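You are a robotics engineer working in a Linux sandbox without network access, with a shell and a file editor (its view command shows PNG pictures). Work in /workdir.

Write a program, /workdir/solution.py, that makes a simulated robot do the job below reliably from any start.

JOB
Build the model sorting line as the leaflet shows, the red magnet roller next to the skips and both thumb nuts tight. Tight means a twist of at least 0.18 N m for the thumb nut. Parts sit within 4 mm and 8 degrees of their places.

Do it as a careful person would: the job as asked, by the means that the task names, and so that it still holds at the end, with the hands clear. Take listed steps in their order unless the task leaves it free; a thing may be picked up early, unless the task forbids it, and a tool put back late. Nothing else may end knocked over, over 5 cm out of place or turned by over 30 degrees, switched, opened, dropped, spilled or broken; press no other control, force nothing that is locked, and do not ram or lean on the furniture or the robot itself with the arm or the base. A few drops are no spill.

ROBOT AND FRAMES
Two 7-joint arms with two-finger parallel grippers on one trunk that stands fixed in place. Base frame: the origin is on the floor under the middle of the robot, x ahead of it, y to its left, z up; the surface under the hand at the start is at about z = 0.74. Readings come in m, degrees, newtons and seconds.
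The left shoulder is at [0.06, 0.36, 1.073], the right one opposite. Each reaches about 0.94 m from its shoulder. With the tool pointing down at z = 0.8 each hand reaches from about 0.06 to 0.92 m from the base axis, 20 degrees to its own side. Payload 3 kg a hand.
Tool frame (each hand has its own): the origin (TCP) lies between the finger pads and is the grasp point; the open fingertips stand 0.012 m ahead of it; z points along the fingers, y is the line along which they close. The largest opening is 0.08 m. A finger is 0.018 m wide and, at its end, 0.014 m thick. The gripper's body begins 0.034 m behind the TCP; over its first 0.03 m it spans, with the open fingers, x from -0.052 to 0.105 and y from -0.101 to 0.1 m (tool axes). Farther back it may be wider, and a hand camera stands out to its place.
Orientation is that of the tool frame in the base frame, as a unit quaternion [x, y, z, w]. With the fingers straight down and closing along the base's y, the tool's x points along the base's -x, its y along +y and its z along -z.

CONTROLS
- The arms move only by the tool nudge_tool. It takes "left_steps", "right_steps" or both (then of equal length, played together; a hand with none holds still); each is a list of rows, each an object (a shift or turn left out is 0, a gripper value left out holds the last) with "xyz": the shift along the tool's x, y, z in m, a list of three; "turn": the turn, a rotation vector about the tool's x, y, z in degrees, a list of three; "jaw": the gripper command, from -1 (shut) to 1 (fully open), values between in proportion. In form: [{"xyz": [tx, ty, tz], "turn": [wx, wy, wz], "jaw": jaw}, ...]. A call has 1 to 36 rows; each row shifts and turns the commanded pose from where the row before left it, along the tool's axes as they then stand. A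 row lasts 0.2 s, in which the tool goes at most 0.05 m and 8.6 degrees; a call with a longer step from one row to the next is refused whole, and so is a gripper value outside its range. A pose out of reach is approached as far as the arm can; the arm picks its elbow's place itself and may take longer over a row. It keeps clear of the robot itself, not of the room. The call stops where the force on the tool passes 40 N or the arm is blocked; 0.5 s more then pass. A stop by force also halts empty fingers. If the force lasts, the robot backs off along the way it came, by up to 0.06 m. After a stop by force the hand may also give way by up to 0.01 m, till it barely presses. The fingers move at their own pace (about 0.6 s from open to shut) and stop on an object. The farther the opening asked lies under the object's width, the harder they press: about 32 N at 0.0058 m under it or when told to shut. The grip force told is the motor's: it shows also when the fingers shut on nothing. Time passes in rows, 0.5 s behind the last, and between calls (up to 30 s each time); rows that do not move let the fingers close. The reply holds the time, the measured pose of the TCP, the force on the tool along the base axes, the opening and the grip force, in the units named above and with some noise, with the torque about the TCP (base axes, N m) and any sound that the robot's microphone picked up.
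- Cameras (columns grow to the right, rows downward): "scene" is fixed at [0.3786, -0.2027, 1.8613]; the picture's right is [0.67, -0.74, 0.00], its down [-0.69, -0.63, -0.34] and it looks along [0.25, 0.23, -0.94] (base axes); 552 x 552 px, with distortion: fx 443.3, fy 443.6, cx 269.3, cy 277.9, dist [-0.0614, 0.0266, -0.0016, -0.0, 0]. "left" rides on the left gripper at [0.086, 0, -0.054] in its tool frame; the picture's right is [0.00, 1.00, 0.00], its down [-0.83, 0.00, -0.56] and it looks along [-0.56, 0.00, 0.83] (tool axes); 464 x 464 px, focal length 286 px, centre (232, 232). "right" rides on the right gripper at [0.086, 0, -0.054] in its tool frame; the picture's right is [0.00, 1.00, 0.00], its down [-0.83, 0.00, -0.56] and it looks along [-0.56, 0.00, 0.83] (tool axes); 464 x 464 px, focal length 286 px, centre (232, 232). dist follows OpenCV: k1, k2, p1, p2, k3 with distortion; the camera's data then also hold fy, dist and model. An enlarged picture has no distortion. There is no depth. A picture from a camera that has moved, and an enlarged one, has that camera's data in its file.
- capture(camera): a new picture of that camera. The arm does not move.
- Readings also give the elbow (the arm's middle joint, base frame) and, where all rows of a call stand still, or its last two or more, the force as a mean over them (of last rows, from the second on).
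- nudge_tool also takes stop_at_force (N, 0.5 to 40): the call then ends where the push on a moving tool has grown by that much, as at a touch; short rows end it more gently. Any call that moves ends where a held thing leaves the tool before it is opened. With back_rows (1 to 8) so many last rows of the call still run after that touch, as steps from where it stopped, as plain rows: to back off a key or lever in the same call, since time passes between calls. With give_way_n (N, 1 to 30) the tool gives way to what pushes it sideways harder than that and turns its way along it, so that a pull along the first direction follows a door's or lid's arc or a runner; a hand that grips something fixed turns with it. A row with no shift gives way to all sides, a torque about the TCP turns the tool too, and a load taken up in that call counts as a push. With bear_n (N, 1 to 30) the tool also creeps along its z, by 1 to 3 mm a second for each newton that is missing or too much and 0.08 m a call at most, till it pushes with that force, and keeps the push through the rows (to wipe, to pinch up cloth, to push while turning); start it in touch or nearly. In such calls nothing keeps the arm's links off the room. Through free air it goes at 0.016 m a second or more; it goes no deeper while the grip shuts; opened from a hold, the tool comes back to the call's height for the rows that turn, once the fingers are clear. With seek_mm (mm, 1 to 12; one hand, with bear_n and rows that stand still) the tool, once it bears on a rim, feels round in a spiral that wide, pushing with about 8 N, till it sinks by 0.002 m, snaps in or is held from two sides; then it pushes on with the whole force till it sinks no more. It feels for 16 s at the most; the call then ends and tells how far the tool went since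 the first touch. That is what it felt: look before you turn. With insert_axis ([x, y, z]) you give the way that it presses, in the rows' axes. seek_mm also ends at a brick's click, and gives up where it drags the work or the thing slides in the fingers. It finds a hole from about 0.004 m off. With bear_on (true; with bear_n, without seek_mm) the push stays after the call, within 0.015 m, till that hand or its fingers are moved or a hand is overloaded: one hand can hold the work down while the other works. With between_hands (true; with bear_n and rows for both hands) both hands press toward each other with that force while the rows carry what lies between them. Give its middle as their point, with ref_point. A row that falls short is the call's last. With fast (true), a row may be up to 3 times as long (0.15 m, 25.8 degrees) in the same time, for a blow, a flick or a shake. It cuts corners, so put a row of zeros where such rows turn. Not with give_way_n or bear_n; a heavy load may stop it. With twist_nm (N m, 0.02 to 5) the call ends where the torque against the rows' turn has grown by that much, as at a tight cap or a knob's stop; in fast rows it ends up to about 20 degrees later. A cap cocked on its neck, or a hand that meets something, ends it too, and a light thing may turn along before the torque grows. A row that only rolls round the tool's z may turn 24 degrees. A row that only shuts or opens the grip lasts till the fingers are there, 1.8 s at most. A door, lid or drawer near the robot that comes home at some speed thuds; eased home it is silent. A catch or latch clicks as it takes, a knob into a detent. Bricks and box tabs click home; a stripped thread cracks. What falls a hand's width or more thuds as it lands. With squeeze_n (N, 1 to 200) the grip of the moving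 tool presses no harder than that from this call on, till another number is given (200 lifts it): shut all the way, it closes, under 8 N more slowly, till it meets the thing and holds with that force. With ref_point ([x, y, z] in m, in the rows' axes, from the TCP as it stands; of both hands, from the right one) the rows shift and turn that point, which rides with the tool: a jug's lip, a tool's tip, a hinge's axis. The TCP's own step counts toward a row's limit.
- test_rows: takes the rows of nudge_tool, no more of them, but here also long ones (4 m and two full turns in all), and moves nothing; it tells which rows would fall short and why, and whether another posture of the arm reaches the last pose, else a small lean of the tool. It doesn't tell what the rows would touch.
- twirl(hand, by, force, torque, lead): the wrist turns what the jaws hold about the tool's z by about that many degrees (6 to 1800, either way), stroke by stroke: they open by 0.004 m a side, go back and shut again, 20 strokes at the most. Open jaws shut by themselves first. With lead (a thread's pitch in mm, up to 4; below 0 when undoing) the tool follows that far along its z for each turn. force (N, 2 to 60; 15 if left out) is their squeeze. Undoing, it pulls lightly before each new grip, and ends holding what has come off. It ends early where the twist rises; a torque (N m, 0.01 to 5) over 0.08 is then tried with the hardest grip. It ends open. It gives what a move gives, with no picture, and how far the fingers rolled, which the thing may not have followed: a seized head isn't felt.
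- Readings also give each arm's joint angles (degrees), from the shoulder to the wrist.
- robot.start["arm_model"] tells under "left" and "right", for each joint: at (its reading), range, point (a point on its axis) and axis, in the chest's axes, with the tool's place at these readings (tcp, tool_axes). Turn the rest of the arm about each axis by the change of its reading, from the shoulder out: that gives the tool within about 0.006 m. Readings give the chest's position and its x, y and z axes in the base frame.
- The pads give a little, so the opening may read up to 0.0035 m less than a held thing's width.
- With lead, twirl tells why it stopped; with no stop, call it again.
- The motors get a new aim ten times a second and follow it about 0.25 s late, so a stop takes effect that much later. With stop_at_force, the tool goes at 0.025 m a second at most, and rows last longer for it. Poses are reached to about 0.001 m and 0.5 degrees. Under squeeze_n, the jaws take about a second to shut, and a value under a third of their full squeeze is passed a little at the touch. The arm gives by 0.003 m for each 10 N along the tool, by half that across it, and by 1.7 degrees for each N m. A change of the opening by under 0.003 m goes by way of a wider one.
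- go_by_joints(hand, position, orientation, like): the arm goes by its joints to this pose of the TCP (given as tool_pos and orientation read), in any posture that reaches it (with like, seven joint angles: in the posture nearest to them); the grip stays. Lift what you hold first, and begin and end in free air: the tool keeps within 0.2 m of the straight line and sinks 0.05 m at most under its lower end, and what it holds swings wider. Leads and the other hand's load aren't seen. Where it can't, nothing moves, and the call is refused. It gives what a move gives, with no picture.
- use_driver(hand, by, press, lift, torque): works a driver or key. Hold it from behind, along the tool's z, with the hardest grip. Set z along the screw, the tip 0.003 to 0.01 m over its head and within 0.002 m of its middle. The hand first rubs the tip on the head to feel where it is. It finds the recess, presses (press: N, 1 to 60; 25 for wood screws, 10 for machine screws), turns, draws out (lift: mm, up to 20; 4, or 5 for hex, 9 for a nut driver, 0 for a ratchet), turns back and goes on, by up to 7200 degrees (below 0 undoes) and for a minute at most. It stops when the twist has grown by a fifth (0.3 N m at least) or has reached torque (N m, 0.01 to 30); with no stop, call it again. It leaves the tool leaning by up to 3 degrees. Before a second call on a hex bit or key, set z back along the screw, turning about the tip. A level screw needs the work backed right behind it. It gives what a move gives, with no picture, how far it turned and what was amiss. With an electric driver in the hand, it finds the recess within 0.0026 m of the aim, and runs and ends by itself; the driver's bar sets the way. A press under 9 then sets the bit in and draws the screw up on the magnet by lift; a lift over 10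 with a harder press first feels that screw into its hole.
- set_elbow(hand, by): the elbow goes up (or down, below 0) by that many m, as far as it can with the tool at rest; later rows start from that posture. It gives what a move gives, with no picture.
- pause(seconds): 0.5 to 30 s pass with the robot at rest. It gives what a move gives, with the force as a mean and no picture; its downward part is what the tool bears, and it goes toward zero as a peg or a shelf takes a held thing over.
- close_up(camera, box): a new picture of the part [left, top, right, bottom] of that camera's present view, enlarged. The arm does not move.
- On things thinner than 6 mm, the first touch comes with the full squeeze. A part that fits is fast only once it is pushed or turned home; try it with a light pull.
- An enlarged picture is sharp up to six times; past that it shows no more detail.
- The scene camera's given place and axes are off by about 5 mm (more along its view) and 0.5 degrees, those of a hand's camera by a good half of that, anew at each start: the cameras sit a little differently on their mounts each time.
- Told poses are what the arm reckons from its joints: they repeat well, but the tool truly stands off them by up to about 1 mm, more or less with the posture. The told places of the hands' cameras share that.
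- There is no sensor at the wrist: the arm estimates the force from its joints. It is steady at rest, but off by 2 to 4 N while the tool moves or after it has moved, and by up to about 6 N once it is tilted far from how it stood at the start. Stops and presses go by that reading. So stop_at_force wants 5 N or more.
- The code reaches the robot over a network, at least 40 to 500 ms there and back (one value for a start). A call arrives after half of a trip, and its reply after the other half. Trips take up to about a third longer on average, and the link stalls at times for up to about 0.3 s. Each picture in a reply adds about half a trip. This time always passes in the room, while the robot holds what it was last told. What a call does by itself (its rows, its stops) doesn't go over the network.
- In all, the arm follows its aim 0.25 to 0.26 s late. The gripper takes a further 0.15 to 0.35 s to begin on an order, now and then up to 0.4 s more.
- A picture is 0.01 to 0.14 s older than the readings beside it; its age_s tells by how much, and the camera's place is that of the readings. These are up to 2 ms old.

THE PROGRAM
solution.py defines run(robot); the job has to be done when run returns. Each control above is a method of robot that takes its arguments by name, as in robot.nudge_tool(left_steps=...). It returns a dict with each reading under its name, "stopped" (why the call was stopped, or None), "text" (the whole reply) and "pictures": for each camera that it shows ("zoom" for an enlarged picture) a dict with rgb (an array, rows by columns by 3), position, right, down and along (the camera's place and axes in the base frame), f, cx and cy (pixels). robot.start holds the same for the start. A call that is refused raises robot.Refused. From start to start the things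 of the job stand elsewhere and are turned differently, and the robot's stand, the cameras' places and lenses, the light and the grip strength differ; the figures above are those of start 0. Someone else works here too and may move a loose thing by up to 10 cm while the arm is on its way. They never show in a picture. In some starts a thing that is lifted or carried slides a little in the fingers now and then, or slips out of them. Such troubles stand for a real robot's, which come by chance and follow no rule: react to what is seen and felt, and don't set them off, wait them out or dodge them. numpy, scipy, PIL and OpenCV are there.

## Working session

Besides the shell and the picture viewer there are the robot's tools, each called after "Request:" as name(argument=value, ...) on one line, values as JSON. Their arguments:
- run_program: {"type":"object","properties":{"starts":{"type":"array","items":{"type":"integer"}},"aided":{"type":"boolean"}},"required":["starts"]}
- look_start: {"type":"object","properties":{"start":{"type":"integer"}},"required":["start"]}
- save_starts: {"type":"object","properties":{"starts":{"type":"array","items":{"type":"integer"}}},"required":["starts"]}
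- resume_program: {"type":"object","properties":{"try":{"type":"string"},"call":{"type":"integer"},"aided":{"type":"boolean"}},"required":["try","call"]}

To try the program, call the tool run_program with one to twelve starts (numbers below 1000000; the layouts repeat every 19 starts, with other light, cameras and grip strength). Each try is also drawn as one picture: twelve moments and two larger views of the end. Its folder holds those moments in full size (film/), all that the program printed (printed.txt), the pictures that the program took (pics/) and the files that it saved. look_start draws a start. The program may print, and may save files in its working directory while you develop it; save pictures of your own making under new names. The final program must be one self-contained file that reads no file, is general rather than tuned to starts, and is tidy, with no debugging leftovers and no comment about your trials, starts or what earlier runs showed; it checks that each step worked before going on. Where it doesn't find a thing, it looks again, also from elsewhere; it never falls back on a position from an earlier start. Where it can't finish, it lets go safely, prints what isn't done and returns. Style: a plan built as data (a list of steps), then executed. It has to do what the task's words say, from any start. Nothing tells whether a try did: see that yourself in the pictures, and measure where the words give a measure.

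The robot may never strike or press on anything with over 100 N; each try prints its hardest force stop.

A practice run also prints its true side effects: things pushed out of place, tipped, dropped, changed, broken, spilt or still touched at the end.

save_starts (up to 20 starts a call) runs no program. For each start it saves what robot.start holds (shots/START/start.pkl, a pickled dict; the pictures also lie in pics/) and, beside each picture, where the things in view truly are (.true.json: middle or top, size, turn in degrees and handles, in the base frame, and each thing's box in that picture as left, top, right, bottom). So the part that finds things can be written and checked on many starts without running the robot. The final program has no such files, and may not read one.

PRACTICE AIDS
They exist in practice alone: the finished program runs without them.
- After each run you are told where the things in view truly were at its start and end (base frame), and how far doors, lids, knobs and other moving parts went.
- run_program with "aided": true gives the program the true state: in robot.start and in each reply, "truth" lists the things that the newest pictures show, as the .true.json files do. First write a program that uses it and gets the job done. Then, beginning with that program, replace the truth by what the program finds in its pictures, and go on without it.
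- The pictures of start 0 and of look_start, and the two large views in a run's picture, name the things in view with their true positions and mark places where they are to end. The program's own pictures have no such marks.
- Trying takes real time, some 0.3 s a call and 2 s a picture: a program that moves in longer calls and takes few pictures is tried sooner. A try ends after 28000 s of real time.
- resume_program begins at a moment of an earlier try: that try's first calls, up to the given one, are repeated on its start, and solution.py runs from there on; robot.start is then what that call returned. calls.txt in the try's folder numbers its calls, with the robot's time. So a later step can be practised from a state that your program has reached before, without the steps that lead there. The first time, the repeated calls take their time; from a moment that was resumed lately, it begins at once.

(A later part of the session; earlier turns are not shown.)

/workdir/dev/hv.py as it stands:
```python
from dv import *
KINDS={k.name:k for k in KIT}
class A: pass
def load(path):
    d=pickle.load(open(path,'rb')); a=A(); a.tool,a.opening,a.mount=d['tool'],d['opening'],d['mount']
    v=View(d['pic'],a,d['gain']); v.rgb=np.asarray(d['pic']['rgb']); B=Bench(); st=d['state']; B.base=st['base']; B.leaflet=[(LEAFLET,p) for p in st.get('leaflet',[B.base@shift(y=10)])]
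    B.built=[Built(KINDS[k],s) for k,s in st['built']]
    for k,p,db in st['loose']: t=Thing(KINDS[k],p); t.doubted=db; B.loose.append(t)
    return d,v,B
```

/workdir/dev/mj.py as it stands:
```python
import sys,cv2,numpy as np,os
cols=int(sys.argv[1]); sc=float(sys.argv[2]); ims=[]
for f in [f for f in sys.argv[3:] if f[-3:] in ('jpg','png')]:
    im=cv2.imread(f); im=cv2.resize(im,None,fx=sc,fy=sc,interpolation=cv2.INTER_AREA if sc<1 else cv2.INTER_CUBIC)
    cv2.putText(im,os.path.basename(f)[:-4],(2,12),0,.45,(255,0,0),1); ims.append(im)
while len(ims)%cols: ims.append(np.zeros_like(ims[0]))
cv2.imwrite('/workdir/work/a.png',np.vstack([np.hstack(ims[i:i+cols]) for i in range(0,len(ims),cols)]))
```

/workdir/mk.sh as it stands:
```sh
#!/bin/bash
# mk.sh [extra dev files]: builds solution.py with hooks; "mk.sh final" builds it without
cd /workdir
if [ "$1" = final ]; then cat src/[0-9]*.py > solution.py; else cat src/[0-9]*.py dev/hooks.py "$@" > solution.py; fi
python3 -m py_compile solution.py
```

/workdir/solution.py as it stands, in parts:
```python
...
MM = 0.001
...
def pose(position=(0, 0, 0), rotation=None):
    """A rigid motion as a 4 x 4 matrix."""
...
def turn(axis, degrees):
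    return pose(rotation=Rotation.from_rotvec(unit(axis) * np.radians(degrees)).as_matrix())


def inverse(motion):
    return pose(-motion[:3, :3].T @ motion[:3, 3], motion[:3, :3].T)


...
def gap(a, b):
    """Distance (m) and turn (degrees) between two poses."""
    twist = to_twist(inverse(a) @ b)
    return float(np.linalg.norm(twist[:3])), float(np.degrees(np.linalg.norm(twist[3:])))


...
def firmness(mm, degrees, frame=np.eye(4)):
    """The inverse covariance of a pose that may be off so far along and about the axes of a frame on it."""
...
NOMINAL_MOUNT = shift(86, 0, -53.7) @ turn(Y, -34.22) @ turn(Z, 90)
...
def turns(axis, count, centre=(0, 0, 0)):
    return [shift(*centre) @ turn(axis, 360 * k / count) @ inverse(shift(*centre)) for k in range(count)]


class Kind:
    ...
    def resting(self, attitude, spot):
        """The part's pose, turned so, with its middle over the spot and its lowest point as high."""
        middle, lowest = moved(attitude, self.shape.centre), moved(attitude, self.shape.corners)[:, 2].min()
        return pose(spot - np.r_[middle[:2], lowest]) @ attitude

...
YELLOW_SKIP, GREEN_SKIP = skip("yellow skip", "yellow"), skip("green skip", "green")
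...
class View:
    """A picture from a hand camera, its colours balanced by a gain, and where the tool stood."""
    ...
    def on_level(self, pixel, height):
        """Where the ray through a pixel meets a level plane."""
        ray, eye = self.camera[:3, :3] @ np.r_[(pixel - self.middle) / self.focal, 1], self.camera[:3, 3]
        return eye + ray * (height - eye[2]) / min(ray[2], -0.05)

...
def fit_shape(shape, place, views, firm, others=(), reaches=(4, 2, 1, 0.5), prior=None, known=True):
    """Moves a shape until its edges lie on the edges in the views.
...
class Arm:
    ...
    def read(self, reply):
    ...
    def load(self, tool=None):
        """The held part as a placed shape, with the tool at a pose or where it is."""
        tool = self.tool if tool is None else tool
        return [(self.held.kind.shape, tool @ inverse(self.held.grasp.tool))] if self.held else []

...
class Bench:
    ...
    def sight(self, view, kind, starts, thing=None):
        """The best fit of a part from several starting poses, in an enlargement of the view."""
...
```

View /workdir/work/a.png

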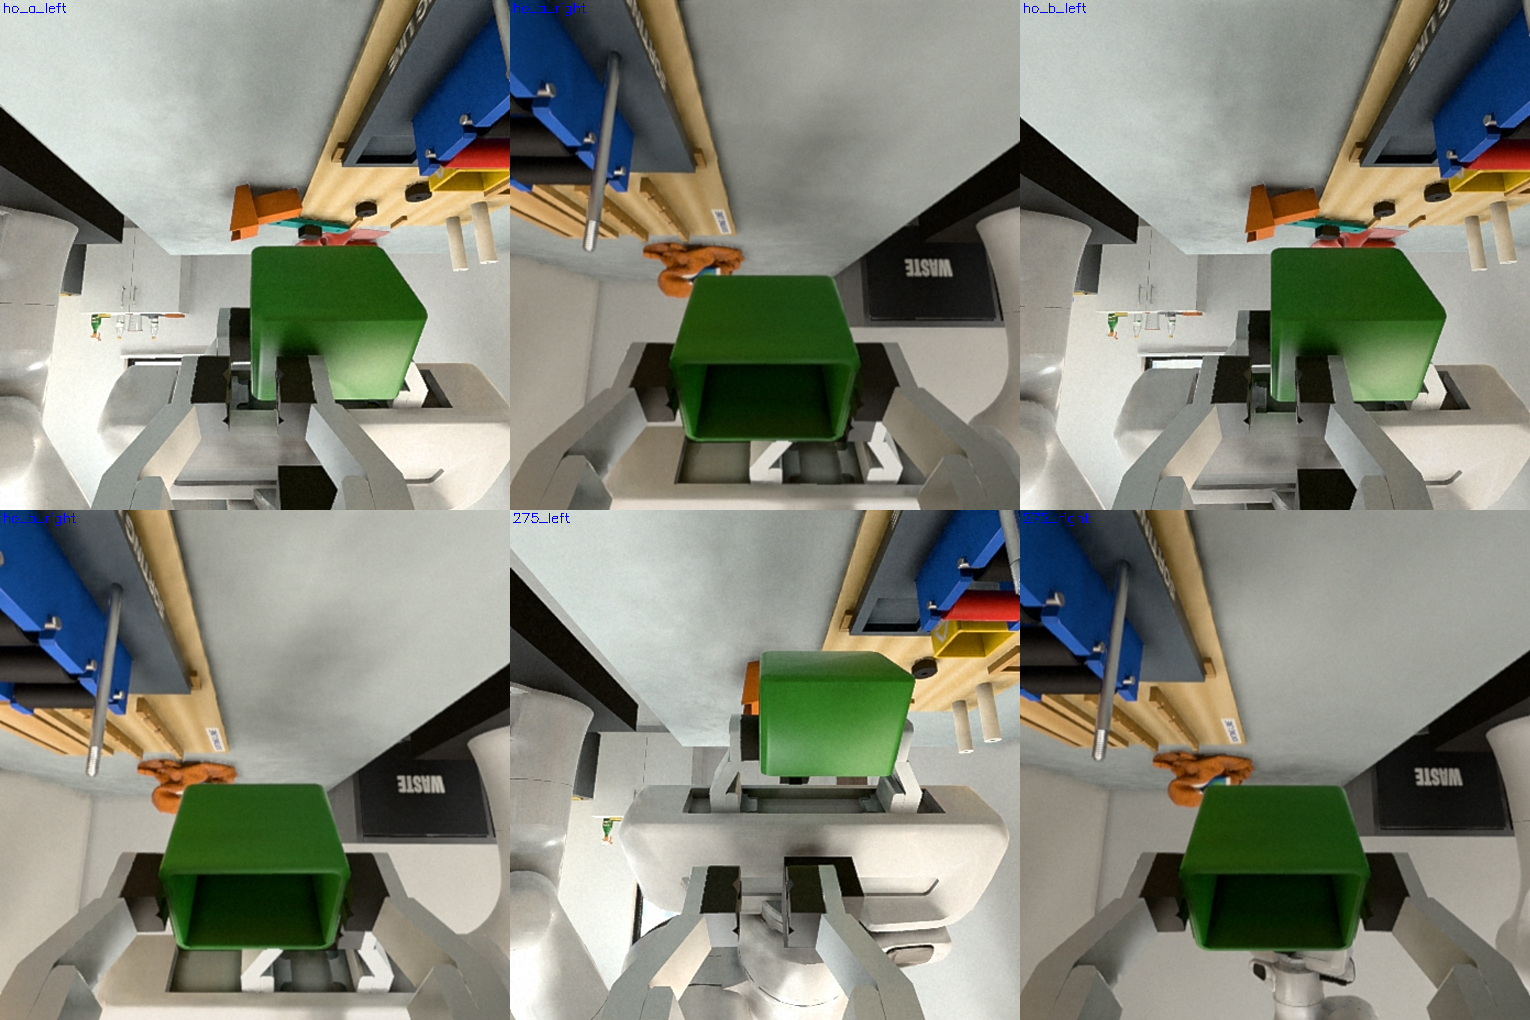

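```bash
cd /workdir && sed -n 362,394p solution.py; sed -n 1150,1348p solution.py; grep -n "^TRIES\|^WELL_SEEN" solution.py; cat dev/t_sk.py | head -40; grep -n "^class View" -A40 solution.py
```

```text
    are the directions in its own frame that may point up, and spindle is the axis of a round part.
    """

    def __init__(self, name, shape, twins, rests, grasps, spindle=None, aliases=()):
        self.name, self.shape, self.twins, self.grasps = name, shape, np.array(twins), grasps
        self.spindle, self.aliases = spindle, aliases
        self.over = turns(X, 2, shape.centre / MM)[1]
        self.paint = shape.solids[0].paint
        self.rests = [unit(up) for up in rests]

    def resting(self, attitude, spot):
        """The part's pose, turned so, with its middle over the spot and its lowest point as high."""
        middle, lowest = moved(attitude, self.shape.centre), moved(attitude, self.shape.corners)[:, 2].min()
        return pose(spot - np.r_[middle[:2], lowest]) @ attitude

    def upper_side(self, place):
        """Where, at a pose, the direction points that would point up in the nearest way of lying."""
        ups = np.vstack([self.twins[:, :3, :3] @ up for up in self.rests])
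        return place[:3, :3] @ ups[np.argmax(ups @ place[2, :3])]

    def off_rest(self, place):
        """By how many degrees a pose is tilted from the nearest way of lying."""
        return angle_between(self.upper_side(place), Z)

    def righted(self, place):
        """The same pose; a round part that is lying is rolled so that its z or y faces up."""
        if self.spindle is None or abs(place[2, :3] @ self.spindle) > 0.9:
            return place
        up = place[2, :3] - self.spindle * (place[2, :3] @ self.spindle)
        return place @ aligning(Y if self.spindle @ Z else Z, up)

    def nearest_twin(self, place, aim):
        """The twin of the aim that lies closest to a pose."""
    def lacking(self, kind):
        return KIT[kind] - len(self.at_hand(kind)) - sum(part.kind is kind for part in self.built)

    def adopt(self, kind, seat):
        """Counts a loose part that sits in the seat as built; says whether there was one."""
        for thing in self.at_hand(kind):
            distance, angle = kind.off_seat(thing.place, self.base @ seat)
            if distance < 3.7 * MM and angle < 6:
                self.loose.remove(thing)
                self.built.append(Built(kind, seat))
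                return True
        return False

    def find_base(self, view, level):
        """The base's pose if the view shows it, else None."""
        mask = view.mask("slate") & ~view.draw(view.fingers, grow=3)
        for pixel, area in blobs(view, mask, level):
            places = likely_places(BASE_PLATE, view, mask, pixel, level) if area > 0.012 else []
            for place, offset in itertools.product(places, (0, -5, 5)):
                rough = fit_shape(BASE, shift(offset) @ place, [view], firmness(20, (1, 1, 10)),
                                  reaches=(16, 10, 6, 3, 2, 1))
                if rough.support > 0.8:
                    return rough.place
        return None

    def find_leaflet(self, view):
        """Places the leaflet where a view from the front shows the most print."""
        ys, zs = np.meshgrid(np.arange(-340, 340, 2), np.arange(40, 200, 2))
        pixels = view.project(moved(self.base, np.stack([262 + zs / 2, ys, zs], axis=-1) * MM))[0]
        face = cv2.remap(view.smooth.mean(axis=2), np.float32(pixels), None, cv2.INTER_LINEAR,
                         borderMode=cv2.BORDER_REPLICATE)
        inked = ramp(abs(np.gradient(np.log(face + 10), axis=1)), 0.02, 0.06).mean(axis=0)
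        best = np.convolve(np.sqrt(inked), np.ones(LEAFLET_WIDTH // 2 + 2), "same").argmax()
        self.leaflet = [(LEAFLET, self.base @ shift(y=ys[0, best]))]

    def refit_base(self, views, others=()):
        """Measures the base again, for it has a little play between its stops; says False if it is not there."""
        shape = base_shape(tuple(tuple(np.round(part.seat[:2, 3] / MM)) for part in self.built if part.seat[2, 3] < 0))
        others = [*others, *(item for item in self.in_sight(BASE) if item[0] is not FRAME.shape)]
        fit = fit_shape(shape, self.base, views, firmness((1, 1, 0.4), (0.1, 0.1, 0.4)), others, (3, 2, 1, 0.5),
                        self.first_base)
        if fit.support > WELL_SEEN:
            self.base = fit.place
        return fit.evidence > -40 * MM

    def scan(self, arm):
        """Checks the known parts against a new picture, and looks in it for those that are lacking."""
        view = arm.look()
        for thing in self.loose:
            shape, others = thing.kind.shape, self.in_sight(thing)
            share, fill = view.cover(shape, thing.place, others)
            if share > 0.5 and view.project(thing.middle)[1] < 0.4 and (thing.doubted or fill < 0.55):
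                fit = fit_shape(shape, thing.place, [view], firmness(2, 2, pose(shape.centre)), others, (3, 2, 1))
                thing.doubted = fit.support < (0.8 if thing.doubted else WELL_SEEN)
                thing.place = thing.place if thing.doubted else self.grounded(thing.kind, fit.place)
        self.search(view)
        return view

    def search(self, view):
        for paint in sorted(dict.fromkeys(kind.paint for kind in KIT), key=lambda paint: paint == "black"):
            for shade in [paint] + ["lit white"] * (paint == "white" and self.upset):
                tried = []
                while self.add_one(view, paint, view.mask(shade), tried):
                    pass

    def add_one(self, view, paint, mask, tried):
        """Tries to make out one more lacking part of a paint in a mask; says whether there may be more to try."""
        kinds = [kind for kind in KIT if kind.paint == paint and self.lacking(kind) > 0]
        if not kinds:
            return False
        level = moved(self.base, Z * BOARD_TOP * MM)[2]
        parts = [item for item in self.in_sight() if item[0] not in (BASE, HOLDERS)]
        known = view.draw(view.fingers, grow=3) | view.draw(parts, paint, grow=3)
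        if paint in ("black", "white"):
            known |= view.draw([*self.leaflet, (LABEL, self.base)], grow=3)
        votes = np.where(known | (view.draw(parts) & ~mask), 0.4, mask)
        for pixel, area in blobs(view, mask & ~known, level):
            x, y, _ = moved(inverse(self.base), view.on_level(pixel, level + 15 * MM))
            largest = 5 * max(kind.shape.radius for kind in kinds) ** 2
            if (2e-4 < area < largest and -0.4 < x < 0.33 and abs(y) < 0.65
                    and all(np.linalg.norm(pixel - other) > 5 for other in tried)):
                tried.append(pixel)
                guesses = [(kind, place) for height in self.levels(view, pixel) for kind in kinds
                           for place in likely_places(kind, view, votes, pixel, height, kind is self.elusive)]
                self.make_out(view, guesses)
                return True
        return False

    def levels(self, view, pixel):
        """The heights at which a part that shows at a pixel may lie."""
        floor = self.floor_under(view.on_level(pixel, self.base[2, 3]))[2]
        yield floor
        props = Obstacles(self.in_sight())
        for level in floor + np.arange(15, 120, 15) * MM if self.upset else ():
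            spot = view.on_level(pixel, level + 10 * MM)[:2]
            near = ((props.low[:, :2] - 35 * MM < spot) & (spot < props.high[:, :2] + 35 * MM)).all(axis=1)
            if (near & (abs(props.high[:, 2] - level - 12 * MM) < 20 * MM)).any():
                yield level

    def make_out(self, view, guesses):
        """Fits the guesses, first to the view and then to an enlargement, and keeps the best if it is good."""
        others, close = self.in_sight(), view
        sink, tilt = (8, 15) if self.upset else (3, 4)
        for reaches, least in (((8, 5, 3, 2), 0.5), ((3, 2, 1, 0.5), WELL_SEEN)):
            fits = []
            for kind, place in guesses:
                upright = inverse(place) @ pose(moved(place, kind.shape.centre))
                firm = firmness((15, 15, sink), (tilt, tilt, 15), upright)
                fit = fit_shape(kind.shape, place, [close], firm, others, reaches, known=False)
                share, fill = view.cover(kind.shape, fit.place, others)
                lean, toppled = kind.off_rest(fit.place), fit.place[2, 2] < 0.7 and kind.spindle is None
                shown = share > (0.45 if lean < 25 else 0.65) and fill > 0.6
                if fit.support > least and shown and self.could_lie(kind, fit.place):
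                    fits.append((fit.evidence - lean * MM - CLEARLY * toppled, kind, fit.place))
            if not fits:
                return
            guesses = [(kind, place) for _, kind, place in sorted(fits, key=lambda fit: -fit[0])]
            kind, place = guesses[0]
            guesses += [(kind, place @ alias) for alias in (*kind.aliases, kind.over)]
            if close is view and least < WELL_SEEN:
                close = view.arm.close_up(view, moved(place, kind.shape.corners))
        found = Thing(kind, self.grounded(kind, place))
        doubted = {np.linalg.norm(thing.middle - found.middle): thing for thing in self.loose
                   if thing.kind is kind and thing.doubted}
        if len(doubted) >= self.lacking(kind) or min(doubted, default=np.inf) < kind.shape.radius:
            self.loose.remove(doubted[min(doubted)])
        self.loose.append(found)

    def could_lie(self, kind, place):
        """Whether a part could rest so: near something that bears it, and not sunk into anything."""
        leaflet = [(shape, shift(LEAFLET_MARGIN * self.upset) @ at) for shape, at in self.leaflet]
        fixed = Obstacles([*self.ground(), *leaflet, (SLAB, self.base)])
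        parts = Obstacles([item for item in self.in_sight() if item[0] not in (BASE, HOLDERS)])
        return (fixed.clearance([(kind.shape, lifted(place, 8))], MM) > 0
                and parts.clearance([(SPECK, place @ pose(kind.shape.centre))], MM) > 0
                and Obstacles(self.ground() + self.standing()).clearance([(kind.shape, place)], 9 * MM) < 8 * MM)

    def grounded(self, kind, place):
        """A measured pose, raised if it lies partly under the table or the board."""
        corners = moved(inverse(self.base) @ place, kind.shape.corners) / MM
        floor = min(floor_at(x, y) for x, y, _ in corners)
        return lifted(kind.righted(place), max(0.0, min(floor, BOARD_TOP) - corners[:, 2].min()))

    def examine(self, arm, thing):
        """Measures a loose part again from close by, unless it is hidden, and says whether it is still there."""
        view, kind = self.scan(arm), thing.kind
        if thing in self.loose:
            fit = self.sight(view, kind, [thing.place], thing)
            if fit.support >= WELL_SEEN:
                thing.place, thing.doubted = self.grounded(kind, fit.place), False
            elif view.cover(kind.shape, thing.place, self.in_sight(thing))[0] > 0.25:
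                thing.doubted = True
                self.search(view)
        return thing in self.at_hand(kind)

    def sight(self, view, kind, starts, thing=None):
        """The best fit of a part from several starting poses, in an enlargement of the view."""
        close = view.arm.close_up(view, np.vstack([moved(start, kind.shape.corners) for start in starts]))
        firm, others = firmness(2.5, 2.5, pose(kind.shape.centre)), self.in_sight(thing)
        starts = starts + [starts[0] @ alias for alias in kind.aliases]
        fits = [fit_shape(kind.shape, start, [close], firm, others) for start in starts]
        best = max(fits, key=lambda fit: fit.evidence)
        over = fit_shape(kind.shape, best.place @ kind.over, [close], firm, others)
        return over if over.evidence > best.evidence + CLEARLY and kind.spindle is None else best


def floor_at(x, y):
    """The height of what a loose part would lie on, all in mm in the base's frame."""
    for solid in (BASE.solids[0], BOARD.solids[0]):
        low, high = solid.corners.min(axis=0) / MM, solid.corners.max(axis=0) / MM
        if low[0] < x < high[0] and low[1] < y < high[1]:
            return high[2]
    return TABLE_TOP


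def blobs(view, mask, level):
    """The patches of a mask, largest first: a pixel in each and its area (m2) at the level."""
    mask = cv2.morphologyEx(np.uint8(mask), cv2.MORPH_OPEN, np.ones((3, 3), np.uint8))
    _, _, stats, pixels = cv2.connectedComponentsWithStats(mask)
    found = [(pixel, count * (view.project(view.on_level(pixel, level))[1] / view.focal) ** 2)
             for pixel, count in zip(pixels[1:], stats[1:, cv2.CC_STAT_AREA])]
    return sorted(found, key=lambda blob: -blob[1])


# ---------------------------------------------------------------------------
# Choosing grasps and ways
# ---------------------------------------------------------------------------

STEEPEST = 62  # how far (degrees) the tool may be tilted at the table
MEETING = np.array([-150, 0, 160])  # where (mm, in the base's frame) one hand gives a part to the other


class Stance(NamedTuple):
    """Where the tool takes or leaves a part, and how wide the fingers are to open there."""
    cost: float
    tool: np.ndarray
    opening: float
    place: np.ndarray

1057:WELL_SEEN = 0.6
1636:TRIES = 14
from t_case import *
for f in sys.argv[1:]:
    job,B=job_of(f); th=B.at_hand(GREEN_SKIP)[0]; print((inverse(B.base)@th.place).round(2), [ (a.name,a.shoulder) for a in job.arms], B.base[:3,3])
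    s=Site(B,th.kind,th.place,th)
    for g in GREEN_SKIP.grasps:
        for tw_ in GREEN_SKIP.twins:
            tool=th.place@tw_@g.tool; tilt=angle_between(tool[:3,2],-Z)
            if tilt<40:
                a=job.arms[0]; hands=[(HAND,tool)]
                print(g.tool[:3,3].round(3)*1e3,g.width,'tilt',round(tilt),'z',tool[:3,2].round(1),'x',tool[:3,0].round(1),'strain',round(a.strain(tool),1),np.round(a.posture(tool),2),'hand',[round(o.clearance(hands,.02)*1e3) for o in (s.ground,s.part,s.others)],'fing',round(s.others.clearance(fingers(tool,g.width+.004),.02)*1e3))
    print(len(ways_to_take(job.arms,B,th,[])))
571:class View:
572-    """A picture from a hand camera, its colours balanced by a gain, and where the tool stood."""
573-
574-    def __init__(self, picture, arm, gain):
575-        self.smooth = cv2.GaussianBlur(np.asarray(picture["rgb"], np.float32), (0, 0), 0.8) * np.float32(gain)
576-        self.size = np.array(self.smooth.shape[1::-1])
577-        self.focal = float(picture["f"])
578-        self.middle = np.array([picture["cx"], picture["cy"]], float) - 0.5
579-        self.arm, self.tool = arm, arm.tool
580-        self.fingers = fingers(arm.tool, arm.opening)
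581-        self.mask = functools.cache(lambda paint: painted(self.smooth, paint))
582-
583-    @property
584-    def camera(self):
585-        return self.tool @ self.arm.mount
586-
587-    def wood_gain(self):
588-        """The factors that would give the board its usual colour, where enough of it shows."""
589-        wood = self.smooth[self.mask("wood")]
590-        return COLOURS["wood"] / np.median(wood, axis=0) if len(wood) > 3000 else np.ones(3)
591-
592-    def project(self, points):
593-        """Pixels and depths of base-frame points."""
594-        local = moved(inverse(self.camera), points)
595-        depth = np.maximum(local[..., 2], 1e-3)
596-        return local[..., :2] / depth[..., None] * self.focal + self.middle, depth
597-
598-    def shows(self, pixels, margin=0):
599-        return np.all((pixels >= margin) & (pixels <= self.size - 1 - margin), axis=-1)
600-
601-    def on_level(self, pixel, height):
602-        """Where the ray through a pixel meets a level plane."""
603-        ray, eye = self.camera[:3, :3] @ np.r_[(pixel - self.middle) / self.focal, 1], self.camera[:3, 3]
604-        return eye + ray * (height - eye[2]) / min(ray[2], -0.05)
605-
606-    def draw(self, items, paint=None, grow=0):
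607-        """The silhouette of placed shapes, or what shows of one of their paints."""
608-        image = np.zeros(self.size[::-1], np.uint8)
609-        pieces = [(*self.project(moved(place, solid.corners)), solid.paint) for shape, place in items
610-                  for solid in shape.solids]
611-        for pixels, depth, own in sorted(pieces, key=lambda piece: -piece[1].mean()):
```

```bash
cd /workdir && cat dev/xlib.py | head -50; P=runs/044_start257/pics; for n in 004_right 037_right 038_zoom 040_zoom 042_zoom 043_zoom 044_zoom 045_zoom 048_right 049_zoom 050_zoom 256_right 257_zoom 258_zoom 260_right 261_zoom 310_left 311_zoom; do echo $n $(cat $P/$n.json); done | cut -c1-220; python3 dev/mj.py 6 0.6 $(for n in 037_right 038_zoom 040_zoom 042_zoom 043_zoom 044_zoom 045_zoom 048_right 049_zoom 050_zoom 231_right 232_zoom 252_right 253_zoom 256_right 257_zoom 258_zoom 260_right 261_zoom 310_left 311_zoom 313_left 314_zoom 359_left; do echo $P/$n.png; done)
```

```text
import numpy as np, cv2, pickle, time, os
from scipy.spatial.transform import Rotation as Rot

DOWN = np.diag([-1.0, 1.0, -1.0])
def rz(a): return Rot.from_euler('z', a, degrees=True).as_matrix()
def ry(a): return Rot.from_euler('y', a, degrees=True).as_matrix()
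def rx(a): return Rot.from_euler('x', a, degrees=True).as_matrix()

class X:
    def __init__(s, robot):
        s.r = robot; s.last = robot.start; s.n = 0
    def pose(s, h):
        return np.array(s.last[h+'_tool_pos']), Rot.from_quat(s.last[h+'_orientation']).as_matrix()
    def rows(s, p0, R0, p1, R1, step=0.04, turn=8.0):
        w = Rot.from_matrix(R0.T @ R1).as_rotvec()
        n = int(max(1, np.ceil(np.linalg.norm(p1-p0)/step), np.ceil(np.degrees(np.linalg.norm(w))/turn)))
        out = []; R = R0
        for i in range(n):
            out.append({'xyz': (R.T @ (p1-p0)/n).tolist(), 'turn': np.degrees(w/n).tolist()})
            R = R @ Rot.from_rotvec(w/n).as_matrix()
        return out
    def call(s, name, **k):
        t=time.time()
        r = getattr(s.r, name)(**k)
        if 'time_s' in r: s.last = r
        return r
    def move(s, h, p, R=None, jaw=None, step=0.04, turn=8.0, **k):
        p0, R0 = s.pose(h)
        if R is None: R = R0
        rows = s.rows(p0, R0, np.array(p, float), R, step, turn)
        if jaw is not None: rows[0]['jaw'] = jaw
        for i in range(0, len(rows), 36):
            r = s.call('nudge_tool', **{h+'_steps': rows[i:i+36]}, **k)
            if r['stopped']: print('STOPPED', r['stopped']); break
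        p2, R2 = s.pose(h)
        print('move', h, np.round(p, 4), 'err mm', np.round((p2-p)*1e3, 2), 'deg', np.round(np.degrees(Rot.from_matrix(R2 @ R.T).as_rotvec()), 2), 'F', r[h+'_wrist_force'], 't', r['time_s'], list(r['pictures']))
        return r
    def save(s, name, pic, r=None):
        cv2.imwrite(name+'.png', pic['rgb'][:, :, ::-1])
        d = {k: v for k, v in pic.items()}
        if r is not None: d['reply'] = {k: v for k, v in r.items() if k != 'pictures'}
        pickle.dump(d, open(name+'.pkl', 'wb'))
    def cap(s, cam, name):
        r = s.call('capture', camera=cam); pic = r['pictures'][cam]; s.save(name, pic, r); return pic
    def zoom(s, cam, box, name):
        r = s.call('close_up', camera=cam, box=[int(b) for b in box]); pic = r['pictures']['zoom']; s.save(name, pic, r); return pic

def project(pic, P):
    d = np.asarray(P, float) - pic['position']
    z = d @ pic['along']
004_right {"position": [0.4917, 0.0011, 1.0254], "right": [-0.0032, 1.0, -0.0015], "down": [0.8952, 0.0036, 0.4457], "along": [0.4457, 0.0001, -0.8952], "f": 286.1, "cx": 232.0, "cy": 232.0, "age_s": 0.026}
037_right {"position": [0.5235, -0.2345, 1.0403], "right": [-0.0065, 1.0, -0.0014], "down": [0.9268, 0.0066, 0.3755], "along": [0.3755, 0.0011, -0.9269], "f": 286.1, "cx": 232.0, "cy": 232.0, "age_s": 0.038}
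038_zoom {"position": [0.5234, -0.2346, 1.0403], "right": [-0.0068, 1.0, -0.0013], "down": [0.9267, 0.0068, 0.3756], "along": [0.3756, 0.0013, -0.9268], "f": 1580.5, "cx": 331.4, "cy": 82.9, "age_s": 0.017}
040_zoom {"position": [0.5234, -0.2346, 1.0403], "right": [-0.0068, 1.0, -0.0013], "down": [0.9267, 0.0068, 0.3756], "along": [0.3756, 0.0013, -0.9268], "f": 1164.6, "cx": 211.6, "cy": 944.3, "age_s": 0.045}
042_zoom {"position": [0.5234, -0.2346, 1.0403], "right": [-0.0068, 1.0, -0.0013], "down": [0.9267, 0.0068, 0.3756], "along": [0.3756, 0.0013, -0.9268], "f": 1443.1, "cx": 358.1, "cy": -353.0, "age_s": 0.043}
043_zoom {"position": [0.5234, -0.2346, 1.0403], "right": [-0.0068, 1.0, -0.0013], "down": [0.9267, 0.0068, 0.3756], "along": [0.3756, 0.0013, -0.9268], "f": 1443.1, "cx": 630.4, "cy": -353.0, "age_s": 0.027}
044_zoom {"position": [0.5234, -0.2346, 1.0403], "right": [-0.0068, 1.0, -0.0013], "down": [0.9267, 0.0068, 0.3756], "along": [0.3756, 0.0013, -0.9268], "f": 1702.1, "cx": 351.0, "cy": 458.1, "age_s": 0.042}
045_zoom {"position": [0.5234, -0.2346, 1.0403], "right": [-0.0068, 1.0, -0.0013], "down": [0.9267, 0.0068, 0.3756], "along": [0.3756, 0.0013, -0.9268], "f": 1702.1, "cx": 35.7, "cy": 214.2, "age_s": 0.037}
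048_right {"position": [0.6351, -0.3056, 1.041], "right": [0.0017, 1.0, -0.0008], "down": [0.9275, -0.0013, 0.374], "along": [0.374, -0.0014, -0.9275], "f": 286.1, "cx": 232.0, "cy": 232.0, "age_s": 0.04}
049_zoom {"position": [0.635, -0.3055, 1.041], "right": [0.0017, 1.0, -0.0008], "down": [0.9274, -0.0012, 0.3742], "along": [0.3742, -0.0014, -0.9274], "f": 1702.1, "cx": -916.1, "cy": 255.8, "age_s": 0.043}
050_zoom {"position": [0.635, -0.3055, 1.041], "right": [0.0017, 1.0, -0.0008], "down": [0.9274, -0.0012, 0.3741], "along": [0.3741, -0.0014, -0.9274], "f": 1125.1, "cx": 302.8, "cy": 912.3, "age_s": 0.032}
256_right {"position": [0.6315, -0.0747, 0.9337], "right": [0.0032, 1.0, 0.0002], "down": [0.827, -0.0027, 0.5623], "along": [0.5623, -0.0017, -0.827], "f": 286.1, "cx": 232.0, "cy": 232.0, "age_s": 0.043}
257_zoom {"position": [0.6315, -0.0746, 0.9337], "right": [0.0032, 1.0, 0.0003], "down": [0.8269, -0.0027, 0.5625], "along": [0.5625, -0.0016, -0.8269], "f": 1106.4, "cx": 243.6, "cy": 243.6, "age_s": 0.023}
258_zoom {"position": [0.6315, -0.0746, 0.9337], "right": [0.0032, 1.0, 0.0003], "down": [0.8269, -0.0027, 0.5625], "along": [0.5625, -0.0016, -0.8269], "f": 1021.3, "cx": 282.0, "cy": 264.1, "age_s": 0.025}
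260_right {"position": [0.7676, -0.1727, 0.9103], "right": [-0.9582, -0.2856, -0.0176], "down": [-0.2444, 0.7848, 0.5695], "along": [-0.1488, 0.55, -0.8218], "f": 286.1, "cx": 232.0, "cy": 232.0, "age_s": 0.028}
261_zoom {"position": [0.7675, -0.1727, 0.9104], "right": [-0.9583, -0.2853, -0.0176], "down": [-0.2442, 0.7848, 0.5696], "along": [-0.1487, 0.5501, -0.8217], "f": 1005.8, "cx": 232.0, "cy": 246.1, "age_s": 0.032}
310_left {"position": [0.3395, 0.1517, 0.926], "right": [-0.0003, 1.0, -0.0002], "down": [0.8276, 0.0004, 0.5613], "along": [0.5613, 0.0001, -0.8276], "f": 286.1, "cx": 232.0, "cy": 232.0, "age_s": 0.031}
311_zoom {"position": [0.3396, 0.1518, 0.9261], "right": [-0.0001, 1.0, -0.0003], "down": [0.8275, 0.0002, 0.5615], "along": [0.5615, -0.0002, -0.8275], "f": 1164.6, "cx": 240.1, "cy": 203.5, "age_s": 0.03}
```

View /workdir/work/a.png

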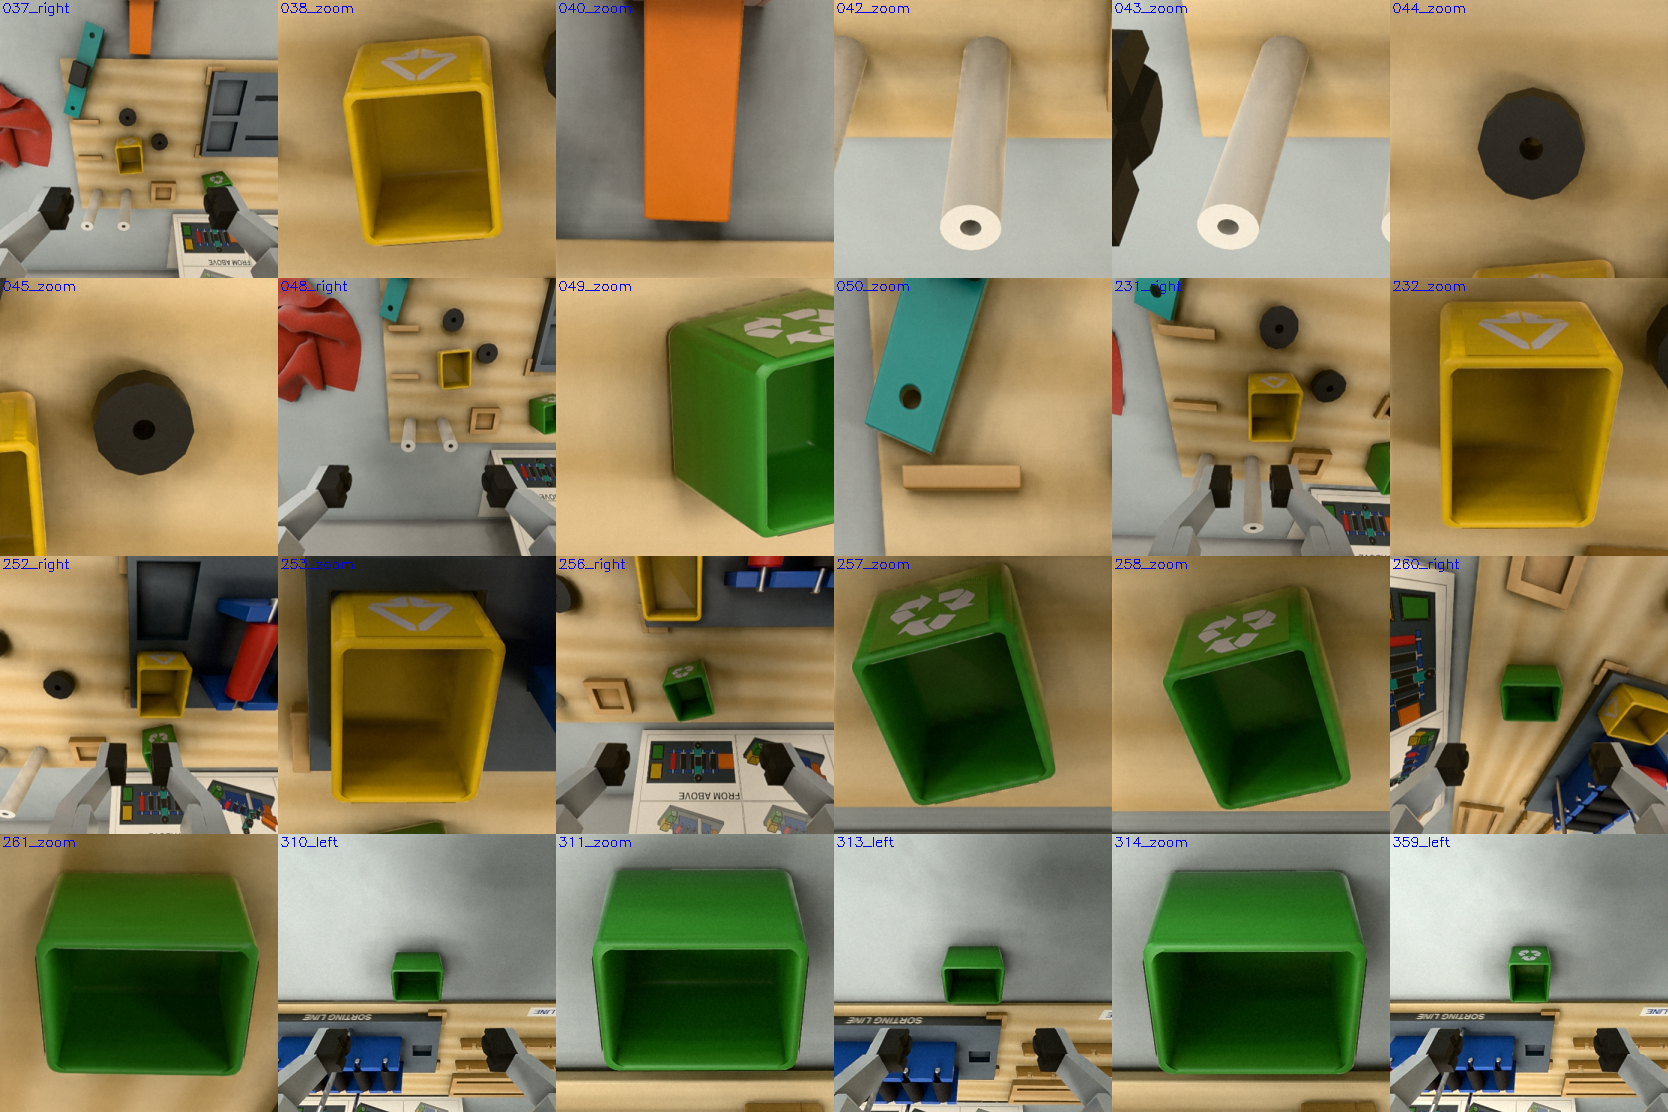

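```bash
cd /workdir && cat dev/t_case.py | head -40; grep -n "^CLEARLY" solution.py; sed -n 355,362p solution.py; grep -n "aliases" solution.py; cat > dev/t_up.py <<'EOF'
import sys, json, types, cv2, numpy as np
sys.path.insert(0, '/workdir/work')
from final_044 import *
P = '/workdir/runs/044_start257/pics/'
def view_of(n):
    j = json.load(open(P + n + '.json')); cam = pose(j['position'], np.c_[j['right'], j['down'], j['along']])
    u, _, vt = np.linalg.svd(cam[:3, :3]); cam[:3, :3] = u @ vt
    arm = types.SimpleNamespace(tool=cam @ inverse(NOMINAL_MOUNT), mount=NOMINAL_MOUNT, opening=0.08)
    j['rgb'] = cv2.imread(P + n + '.png')[:, :, ::-1]
    v = View(j, arm, np.ones(3)); return v
K = GREEN_SKIP; c = K.shape.centre
for n, level in (('049_zoom', .748), ('257_zoom', .748), ('258_zoom', .748), ('261_zoom', .748), ('311_zoom', .74), ('314_zoom', .74), ('360_zoom', .74), ('418_zoom', .74)):
    v = view_of(n); m = v.mask('green'); px = np.argwhere(m).mean(0)[::-1]
    spot = v.on_level(px, level + .02) - Z * .02 if n != '049_zoom' else np.array([.741, -.082, level])
    best = max((fit_shape(K.shape, K.resting(turn(Z, a), spot), [v], firmness((15, 15, 3), (4, 4, 15), pose(c)), [], (8, 5, 3, 2, 1, .5)) for a in range(0, 180, 20)), key=lambda f: f.evidence)
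    out = []
    for roll in turns(X, 4, c / MM):
        f = fit_shape(K.shape, best.place @ roll, [v], firmness(2.5, 2.5, pose(c)), [])
        out.append(f'{f.evidence * 1e3:.0f}/{f.support:.2f}')
    print(n, out)
EOF
python3 dev/t_up.py
```

```text
"""planning on saved states"""
from hv import *
from t_plan import R
import time
from multiprocessing import Pool
def job_of(f):
    d,v,B=load(f); n=int(f.split('start')[1].split('/')[0]); job=Job(R(n%19)); job.bench=B; B.first_base=B.base; B.upset=True
    v.arm.close_up=lambda view,points: view
    B.elusive=KINDS.get(os.environ.get('EL'))
    if 'scan' in f: B.search(v)
    B.loose=[t for t in B.loose if not t.doubted]
    built=[p.seat for p in B.built]
    job.todo=[s for s in PLAN if not any(gap(s.seat,b)[0]<1e-6 for b in built)]
    if os.environ.get('EL'): job.todo=[s for s in job.todo if s.kind is B.elusive]
    return job,B
def dry(job,out):
    """choose() with taking, putting down and dragging only pretended"""
    B=job.bench; st=job.todo[0]
    def take(m): B.loose.remove(m.thing); m.arm.held=Held(m.thing.kind,m.grasp); m.arm.tool0=m.arm.tool; m.arm.was=m.thing.place; out.append(f'take {m.thing.kind.name}')
    def put_down(arm,upright=False):
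        s=spare_stance(B,arm,arm.held,[Z,arm.was[2,:3]],margin=1); B.loose.append(Thing(arm.held.kind,s.place)); arm.held=None; return True
    def drag(th):
        p=best_drag(job.arms,B,th); out.append(f'drag {p and (p[2]*1e3).round(0)}')
        if p: th.place=pose(p[2])@th.place
        return p is not None
    job.take,job.put_down,job.drag,job.look_closer=take,put_down,drag,lambda t:None
    job.setbacks=[] if os.environ.get('NOM') else ['slip']
    for k in range(8):
        try: return job.choose(job.todo[0])
        except Setback as e: job.setbacks.append(str(e))
        except Impasse: return None
def one(f):
    job,B=job_of(f); out=[f+' '+job.todo[0].kind.name]; t=time.time(); m=dry(job,out)
    return ' | '.join(out)+' => '+(f"{m.arm.name} g{m.grasp.tool[:3,3]*1e3} z{m.grasp.tool[:3,2].round(1)} w{m.grasp.width*1e3:.0f} cost {m.cost:.1f}" if m else 'NONE')+f' {time.time()-t:.0f}s'
if __name__=='__main__':
    for t in Pool(2).imap(one,sys.argv[1:]): print(t,flush=True)
1058:CLEARLY = 45 * MM  # by how much more evidence a part is believed to have toppled or turned over
    return [shift(*centre) @ turn(axis, 360 * k / count) @ inverse(shift(*centre)) for k in range(count)]


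class Kind:
    """A kind of part: how it looks, may lie and may be held.

    Twins are the motions that leave it looking the same and aliases those that nearly do. Rests
    are the directions in its own frame that may point up, and spindle is the axis of a round part.
361:    Twins are the motions that leave it looking the same and aliases those that nearly do. Rests
365:    def __init__(self, name, shape, twins, rests, grasps, spindle=None, aliases=()):
367:        self.spindle, self.aliases = spindle, aliases
442:                turns(Z, 2), [Z, X, Y, -Z], grasps, aliases=[turn(Z, 90)])
450:             aliases=[shift(y=side * NOTCH_PITCH) for side in SIDES])
464:    aliases=turns(Z, 4)[1:])
1268:            guesses += [(kind, place @ alias) for alias in (*kind.aliases, kind.over)]
1309:        starts = starts + [starts[0] @ alias for alias in kind.aliases]
049_zoom ['49/0.63', '30/0.63', '27/0.61', '-42/0.39']
257_zoom ['76/0.60', '48/0.61', '6/0.51', '57/0.63']
258_zoom ['171/0.73', '51/0.62', '4/0.51', '58/0.64']
261_zoom ['238/0.83', '20/0.53', '92/0.72', '114/0.77']
311_zoom ['243/0.83', '141/0.84', '134/0.82', '84/0.62']
314_zoom ['259/0.85', '166/0.90', '138/0.83', '84/0.62']
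360_zoom ['247/0.85', '49/0.63', '163/0.90', '56/0.64']
418_zoom ['228/0.82', '34/0.58', '169/0.92', '44/0.61']
```

```bash
cd /workdir && cp -r src work/src_044 && python3 - <<'EOF'
import glob
def sub(old, new):
    hits = [f for f in glob.glob('src/[0-9]*.py') if old in open(f).read()]
    assert len(hits) == 1 and open(hits[0]).read().count(old) == 1, (old, hits)
    s = open(hits[0]).read(); open(hits[0], 'w').write(s.replace(old, new))
sub("aliases=[turn(Z, 90)])", "aliases=[turn(Z, 90), *turns(X, 4, (0, 0, 20))[1::2]])")
sub("""    def resting(self, attitude, spot):
""", """    def lookalikes(self, place):
        \"\"\"The poses that could be mistaken for this one, without those in which the part has toppled further.\"\"\"
        return [place @ alias for alias in self.aliases if (place @ alias)[2, 2] > place[2, 2] - 0.5]

    def resting(self, attitude, spot):
""")
sub("guesses += [(kind, place @ alias) for alias in (*kind.aliases, kind.over)]", "guesses += [(kind, other) for other in (*kind.lookalikes(place), place @ kind.over)]")
sub("starts = starts + [starts[0] @ alias for alias in kind.aliases]", "starts = starts + kind.lookalikes(starts[0])")
EOF
./mk.sh final; diff work/final_044.py solution.py; cp solution.py work/final_046.py; cat dev/hv.py | head -30
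cat > dev/t_up2.py <<'EOF'
import sys, glob, pickle, os
sys.path.insert(0, '/workdir/dev')
from hv import *
from multiprocessing import Pool
def one(f):
    d = pickle.load(open(f, 'rb'))
    if 'skip' not in d.get('kind', '') or d['place'][2, 2] > 0.7: return None
    d, v, B = load(f); v.arm.close_up = lambda view, points: view
    K = KINDS[d['kind']]; th = min((t for t in B.loose if t.kind is K), key=lambda t: gap(t.place, d['place'])[0], default=None)
    fit = B.sight(v, K, d['starts'], th)
    return f"{f} was {d['place'][2, :3].round(1)} now {fit.place[2, :3].round(1)} {fit.support:.2f}"
fs = [f for r in ('02', '03') for t in ('examine', 'sight') for f in glob.glob(f'/workdir/runs/{r}*/dbg/*_{t}.pkl')]
print(len(fs))
for t in Pool(2).imap(one, fs, 20):
    if t: print(t[14:], flush=True)
EOF
timeout 100 python3 dev/t_up2.py
```

```text
371a372,375
>     def lookalikes(self, place):
>         """The poses that could be mistaken for this one, without those in which the part has toppled further."""
>         return [place @ alias for alias in self.aliases if (place @ alias)[2, 2] > place[2, 2] - 0.5]
> 
442c446
<                 turns(Z, 2), [Z, X, Y, -Z], grasps, aliases=[turn(Z, 90)])
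---
>                 turns(Z, 2), [Z, X, Y, -Z], grasps, aliases=[turn(Z, 90), *turns(X, 4, (0, 0, 20))[1::2]])
1268c1272
<             guesses += [(kind, place @ alias) for alias in (*kind.aliases, kind.over)]
---
>             guesses += [(kind, other) for other in (*kind.lookalikes(place), place @ kind.over)]
1309c1313
<         starts = starts + [starts[0] @ alias for alias in kind.aliases]
---
>         starts = starts + kind.lookalikes(starts[0])
from dv import *
KINDS={k.name:k for k in KIT}
class A: pass
def load(path):
    d=pickle.load(open(path,'rb')); a=A(); a.tool,a.opening,a.mount=d['tool'],d['opening'],d['mount']
    v=View(d['pic'],a,d['gain']); v.rgb=np.asarray(d['pic']['rgb']); B=Bench(); st=d['state']; B.base=st['base']; B.leaflet=[(LEAFLET,p) for p in st.get('leaflet',[B.base@shift(y=10)])]
    B.built=[Built(KINDS[k],s) for k,s in st['built']]
    for k,p,db in st['loose']: t=Thing(KINDS[k],p); t.doubted=db; B.loose.append(t)
    return d,v,B
2422
034_start137/dbg/035_82_examine.pkl was [ 0.  0. -1.] now [ 0. -1. -0.] 0.71
030_start124/dbg/125_354_examine.pkl was [ 1. -0.  0.] now [ 1. -0.  0.] 0.75
030_start124/dbg/114_321_examine.pkl was [ 1. -0.  0.] now [ 1. -0.  0.] 0.75
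030_start124/dbg/108_303_examine.pkl was [ 1. -0.  0.] now [ 1. -0.  0.] 0.75
030_start124/dbg/130_369_examine.pkl was [ 1. -0.  0.] now [ 1. -0.  0.] 0.76
030_start124/dbg/121_342_examine.pkl was [1. 0. 0.] now [ 1. -0.  0.] 0.76
030_start124/dbg/086_253_examine.pkl was [ 1.   0.2 -0. ] now [ 1. -0.  0.] 0.52
030_start124/dbg/142_405_examine.pkl was [ 1. -0.  0.] now [1. 0. 0.] 0.58
030_start124/dbg/111_312_examine.pkl was [ 1. -0.  0.] now [1. 0. 0.] 0.76
030_start124/dbg/122_345_examine.pkl was [ 1. -0.  0.] now [1. 0. 0.] 0.76
030_start124/dbg/123_348_examine.pkl was [1. 0. 0.] now [ 1. -0.  0.] 0.76
030_start124/dbg/119_336_examine.pkl was [ 1.  0. -0.] now [1. 0. 0.] 0.75
030_start124/dbg/102_287_examine.pkl was [ 1.   0.2 -0. ] now [ 0.1 -1.  -0. ] 0.47
030_start124/dbg/137_390_examine.pkl was [1. 0. 0.] now [ 1. -0.  0.] 0.76
030_start124/dbg/128_363_examine.pkl was [ 1. -0.  0.] now [ 1. -0.  0.] 0.76
030_start124/dbg/126_357_examine.pkl was [ 1. -0.  0.] now [ 1. -0.  0.] 0.77
030_start124/dbg/106_297_examine.pkl was [ 1. -0.  0.] now [ 1. -0.  0.] 0.76
030_start124/dbg/112_315_examine.pkl was [ 1. -0.  0.] now [ 1. -0.  0.] 0.58
030_start124/dbg/139_396_examine.pkl was [1. 0. 0.] now [1. 0. 0.] 0.76
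030_start124/dbg/093_268_examine.pkl was [ 1.   0.2 -0. ] now [ 1. -0. -0.] 0.69
030_start124/dbg/116_327_examine.pkl was [ 1. -0.  0.] now [1. 0. 0.] 0.75
030_start124/dbg/117_330_examine.pkl was [1. 0. 0.] now [ 1. -0.  0.] 0.75
030_start124/dbg/127_360_examine.pkl was [ 1. -0.  0.] now [1. 0. 0.] 0.76
030_start124/dbg/118_333_examine.pkl was [ 1. -0.  0.] now [ 1. -0.  0.] 0.76
030_start124/dbg/107_300_examine.pkl was [1. 0. 0.] now [ 1. -0.  0.] 0.77
030_start124/dbg/105_294_examine.pkl was [ 1. -0.  0.] now [1. 0. 0.] 0.76
030_start124/dbg/136_387_examine.pkl was [ 1. -0.  0.] now [1. 0. 0.] 0.76
030_start124/dbg/140_399_examine.pkl was [ 1. -0.  0.] now [1. 0. 0.] 0.75
030_start124/dbg/120_339_examine.pkl was [ 1. -0.  0.] now [1. 0. 0.] 0.76
030_start124/dbg/097_274_examine.pkl was [ 1.   0.2 -0. ] now [ 1. -0.  0.] 0.51
030_start124/dbg/143_408_examine.pkl was [ 1.  0. -0.] now [ 1. -0.  0.] 0.74
030_start124/dbg/110_309_examine.pkl was [ 1. -0.  0.] now [ 1.  0. -0.] 0.56
030_start124/dbg/141_402_examine.pkl was [1. 0. 0.] now [ 1. -0.  0.] 0.75
030_start124/dbg/133_378_examine.pkl was [1. 0. 0.] now [ 1. -0.  0.] 0.75
030_start124/dbg/129_366_examine.pkl was [ 1.  0. -0.] now [1. 0. 0.] 0.76
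030_start124/dbg/132_375_examine.pkl was [ 1. -0.  0.] now [ 1. -0.  0.] 0.76
030_start124/dbg/109_306_examine.pkl was [ 1. -0.  0.] now [1. 0. 0.] 0.77
030_start124/dbg/135_384_examine.pkl was [1. 0. 0.] now [ 1. -0.  0.] 0.75
030_start124/dbg/134_381_examine.pkl was [ 1. -0.  0.] now [1. 0. 0.] 0.76
030_start124/dbg/138_393_examine.pkl was [ 1. -0.  0.] now [ 1. -0.  0.] 0.74
030_start124/dbg/124_351_examine.pkl was [ 1. -0.  0.] now [ 1. -0.  0.] 0.75
030_start124/dbg/082_247_examine.pkl was [ 1.   0.2 -0. ] now [1. 0. 0.] 0.62
030_start124/dbg/115_324_examine.pkl was [1. 0. 0.] now [ 1. -0.  0.] 0.75
030_start124/dbg/104_291_examine.pkl was [ 1.  0. -0.] now [ 1. -0.  0.] 0.77
030_start124/dbg/113_318_examine.pkl was [ 1.  0. -0.] now [ 1. -0. -0.] 0.76
030_start124/dbg/131_372_examine.pkl was [1. 0. 0.] now [ 1. -0. -0.] 0.75
031_start130/dbg/070_226_examine.pkl was [1. 0. 0.] now [ 1. -0. -0.] 0.98
038_start194/dbg/077_230_examine.pkl was [-0.  0. -1.] now [-0. -0.  1.] 0.80
038_start174/dbg/112_389_examine.pkl was [ 0.9  0.4 -0.3] now [0.9 0.3 0.4] 0.05
038_start174/dbg/113_392_examine.pkl was [ 0.9  0.4 -0.3] now [ 0.9 -0.4 -0.3] 0.21
033_start137/dbg/032_72_examine.pkl was [ 0.  0. -1.] now [-0.  0.  1.] 0.85
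038_start188/dbg/074_233_examine.pkl was [-0.  1.  0.] now [ 0.  1. -0.] 0.97
031_start122/dbg/074_227_examine.pkl was [ 0. -0. -1.] now [ 0.  0. -1.] 1.00
031_start120/dbg/080_243_examine.pkl was [-0.  1. -0.] now [0. 1. 0.] 0.78
038_start176/dbg/050_156_examine.pkl was [-0.  1. -0.] now [-0.  1. -0.] 0.75
038_start176/dbg/049_153_examine.pkl was [-0.  1.  0.] now [-0.  1. -0.] 0.67
```

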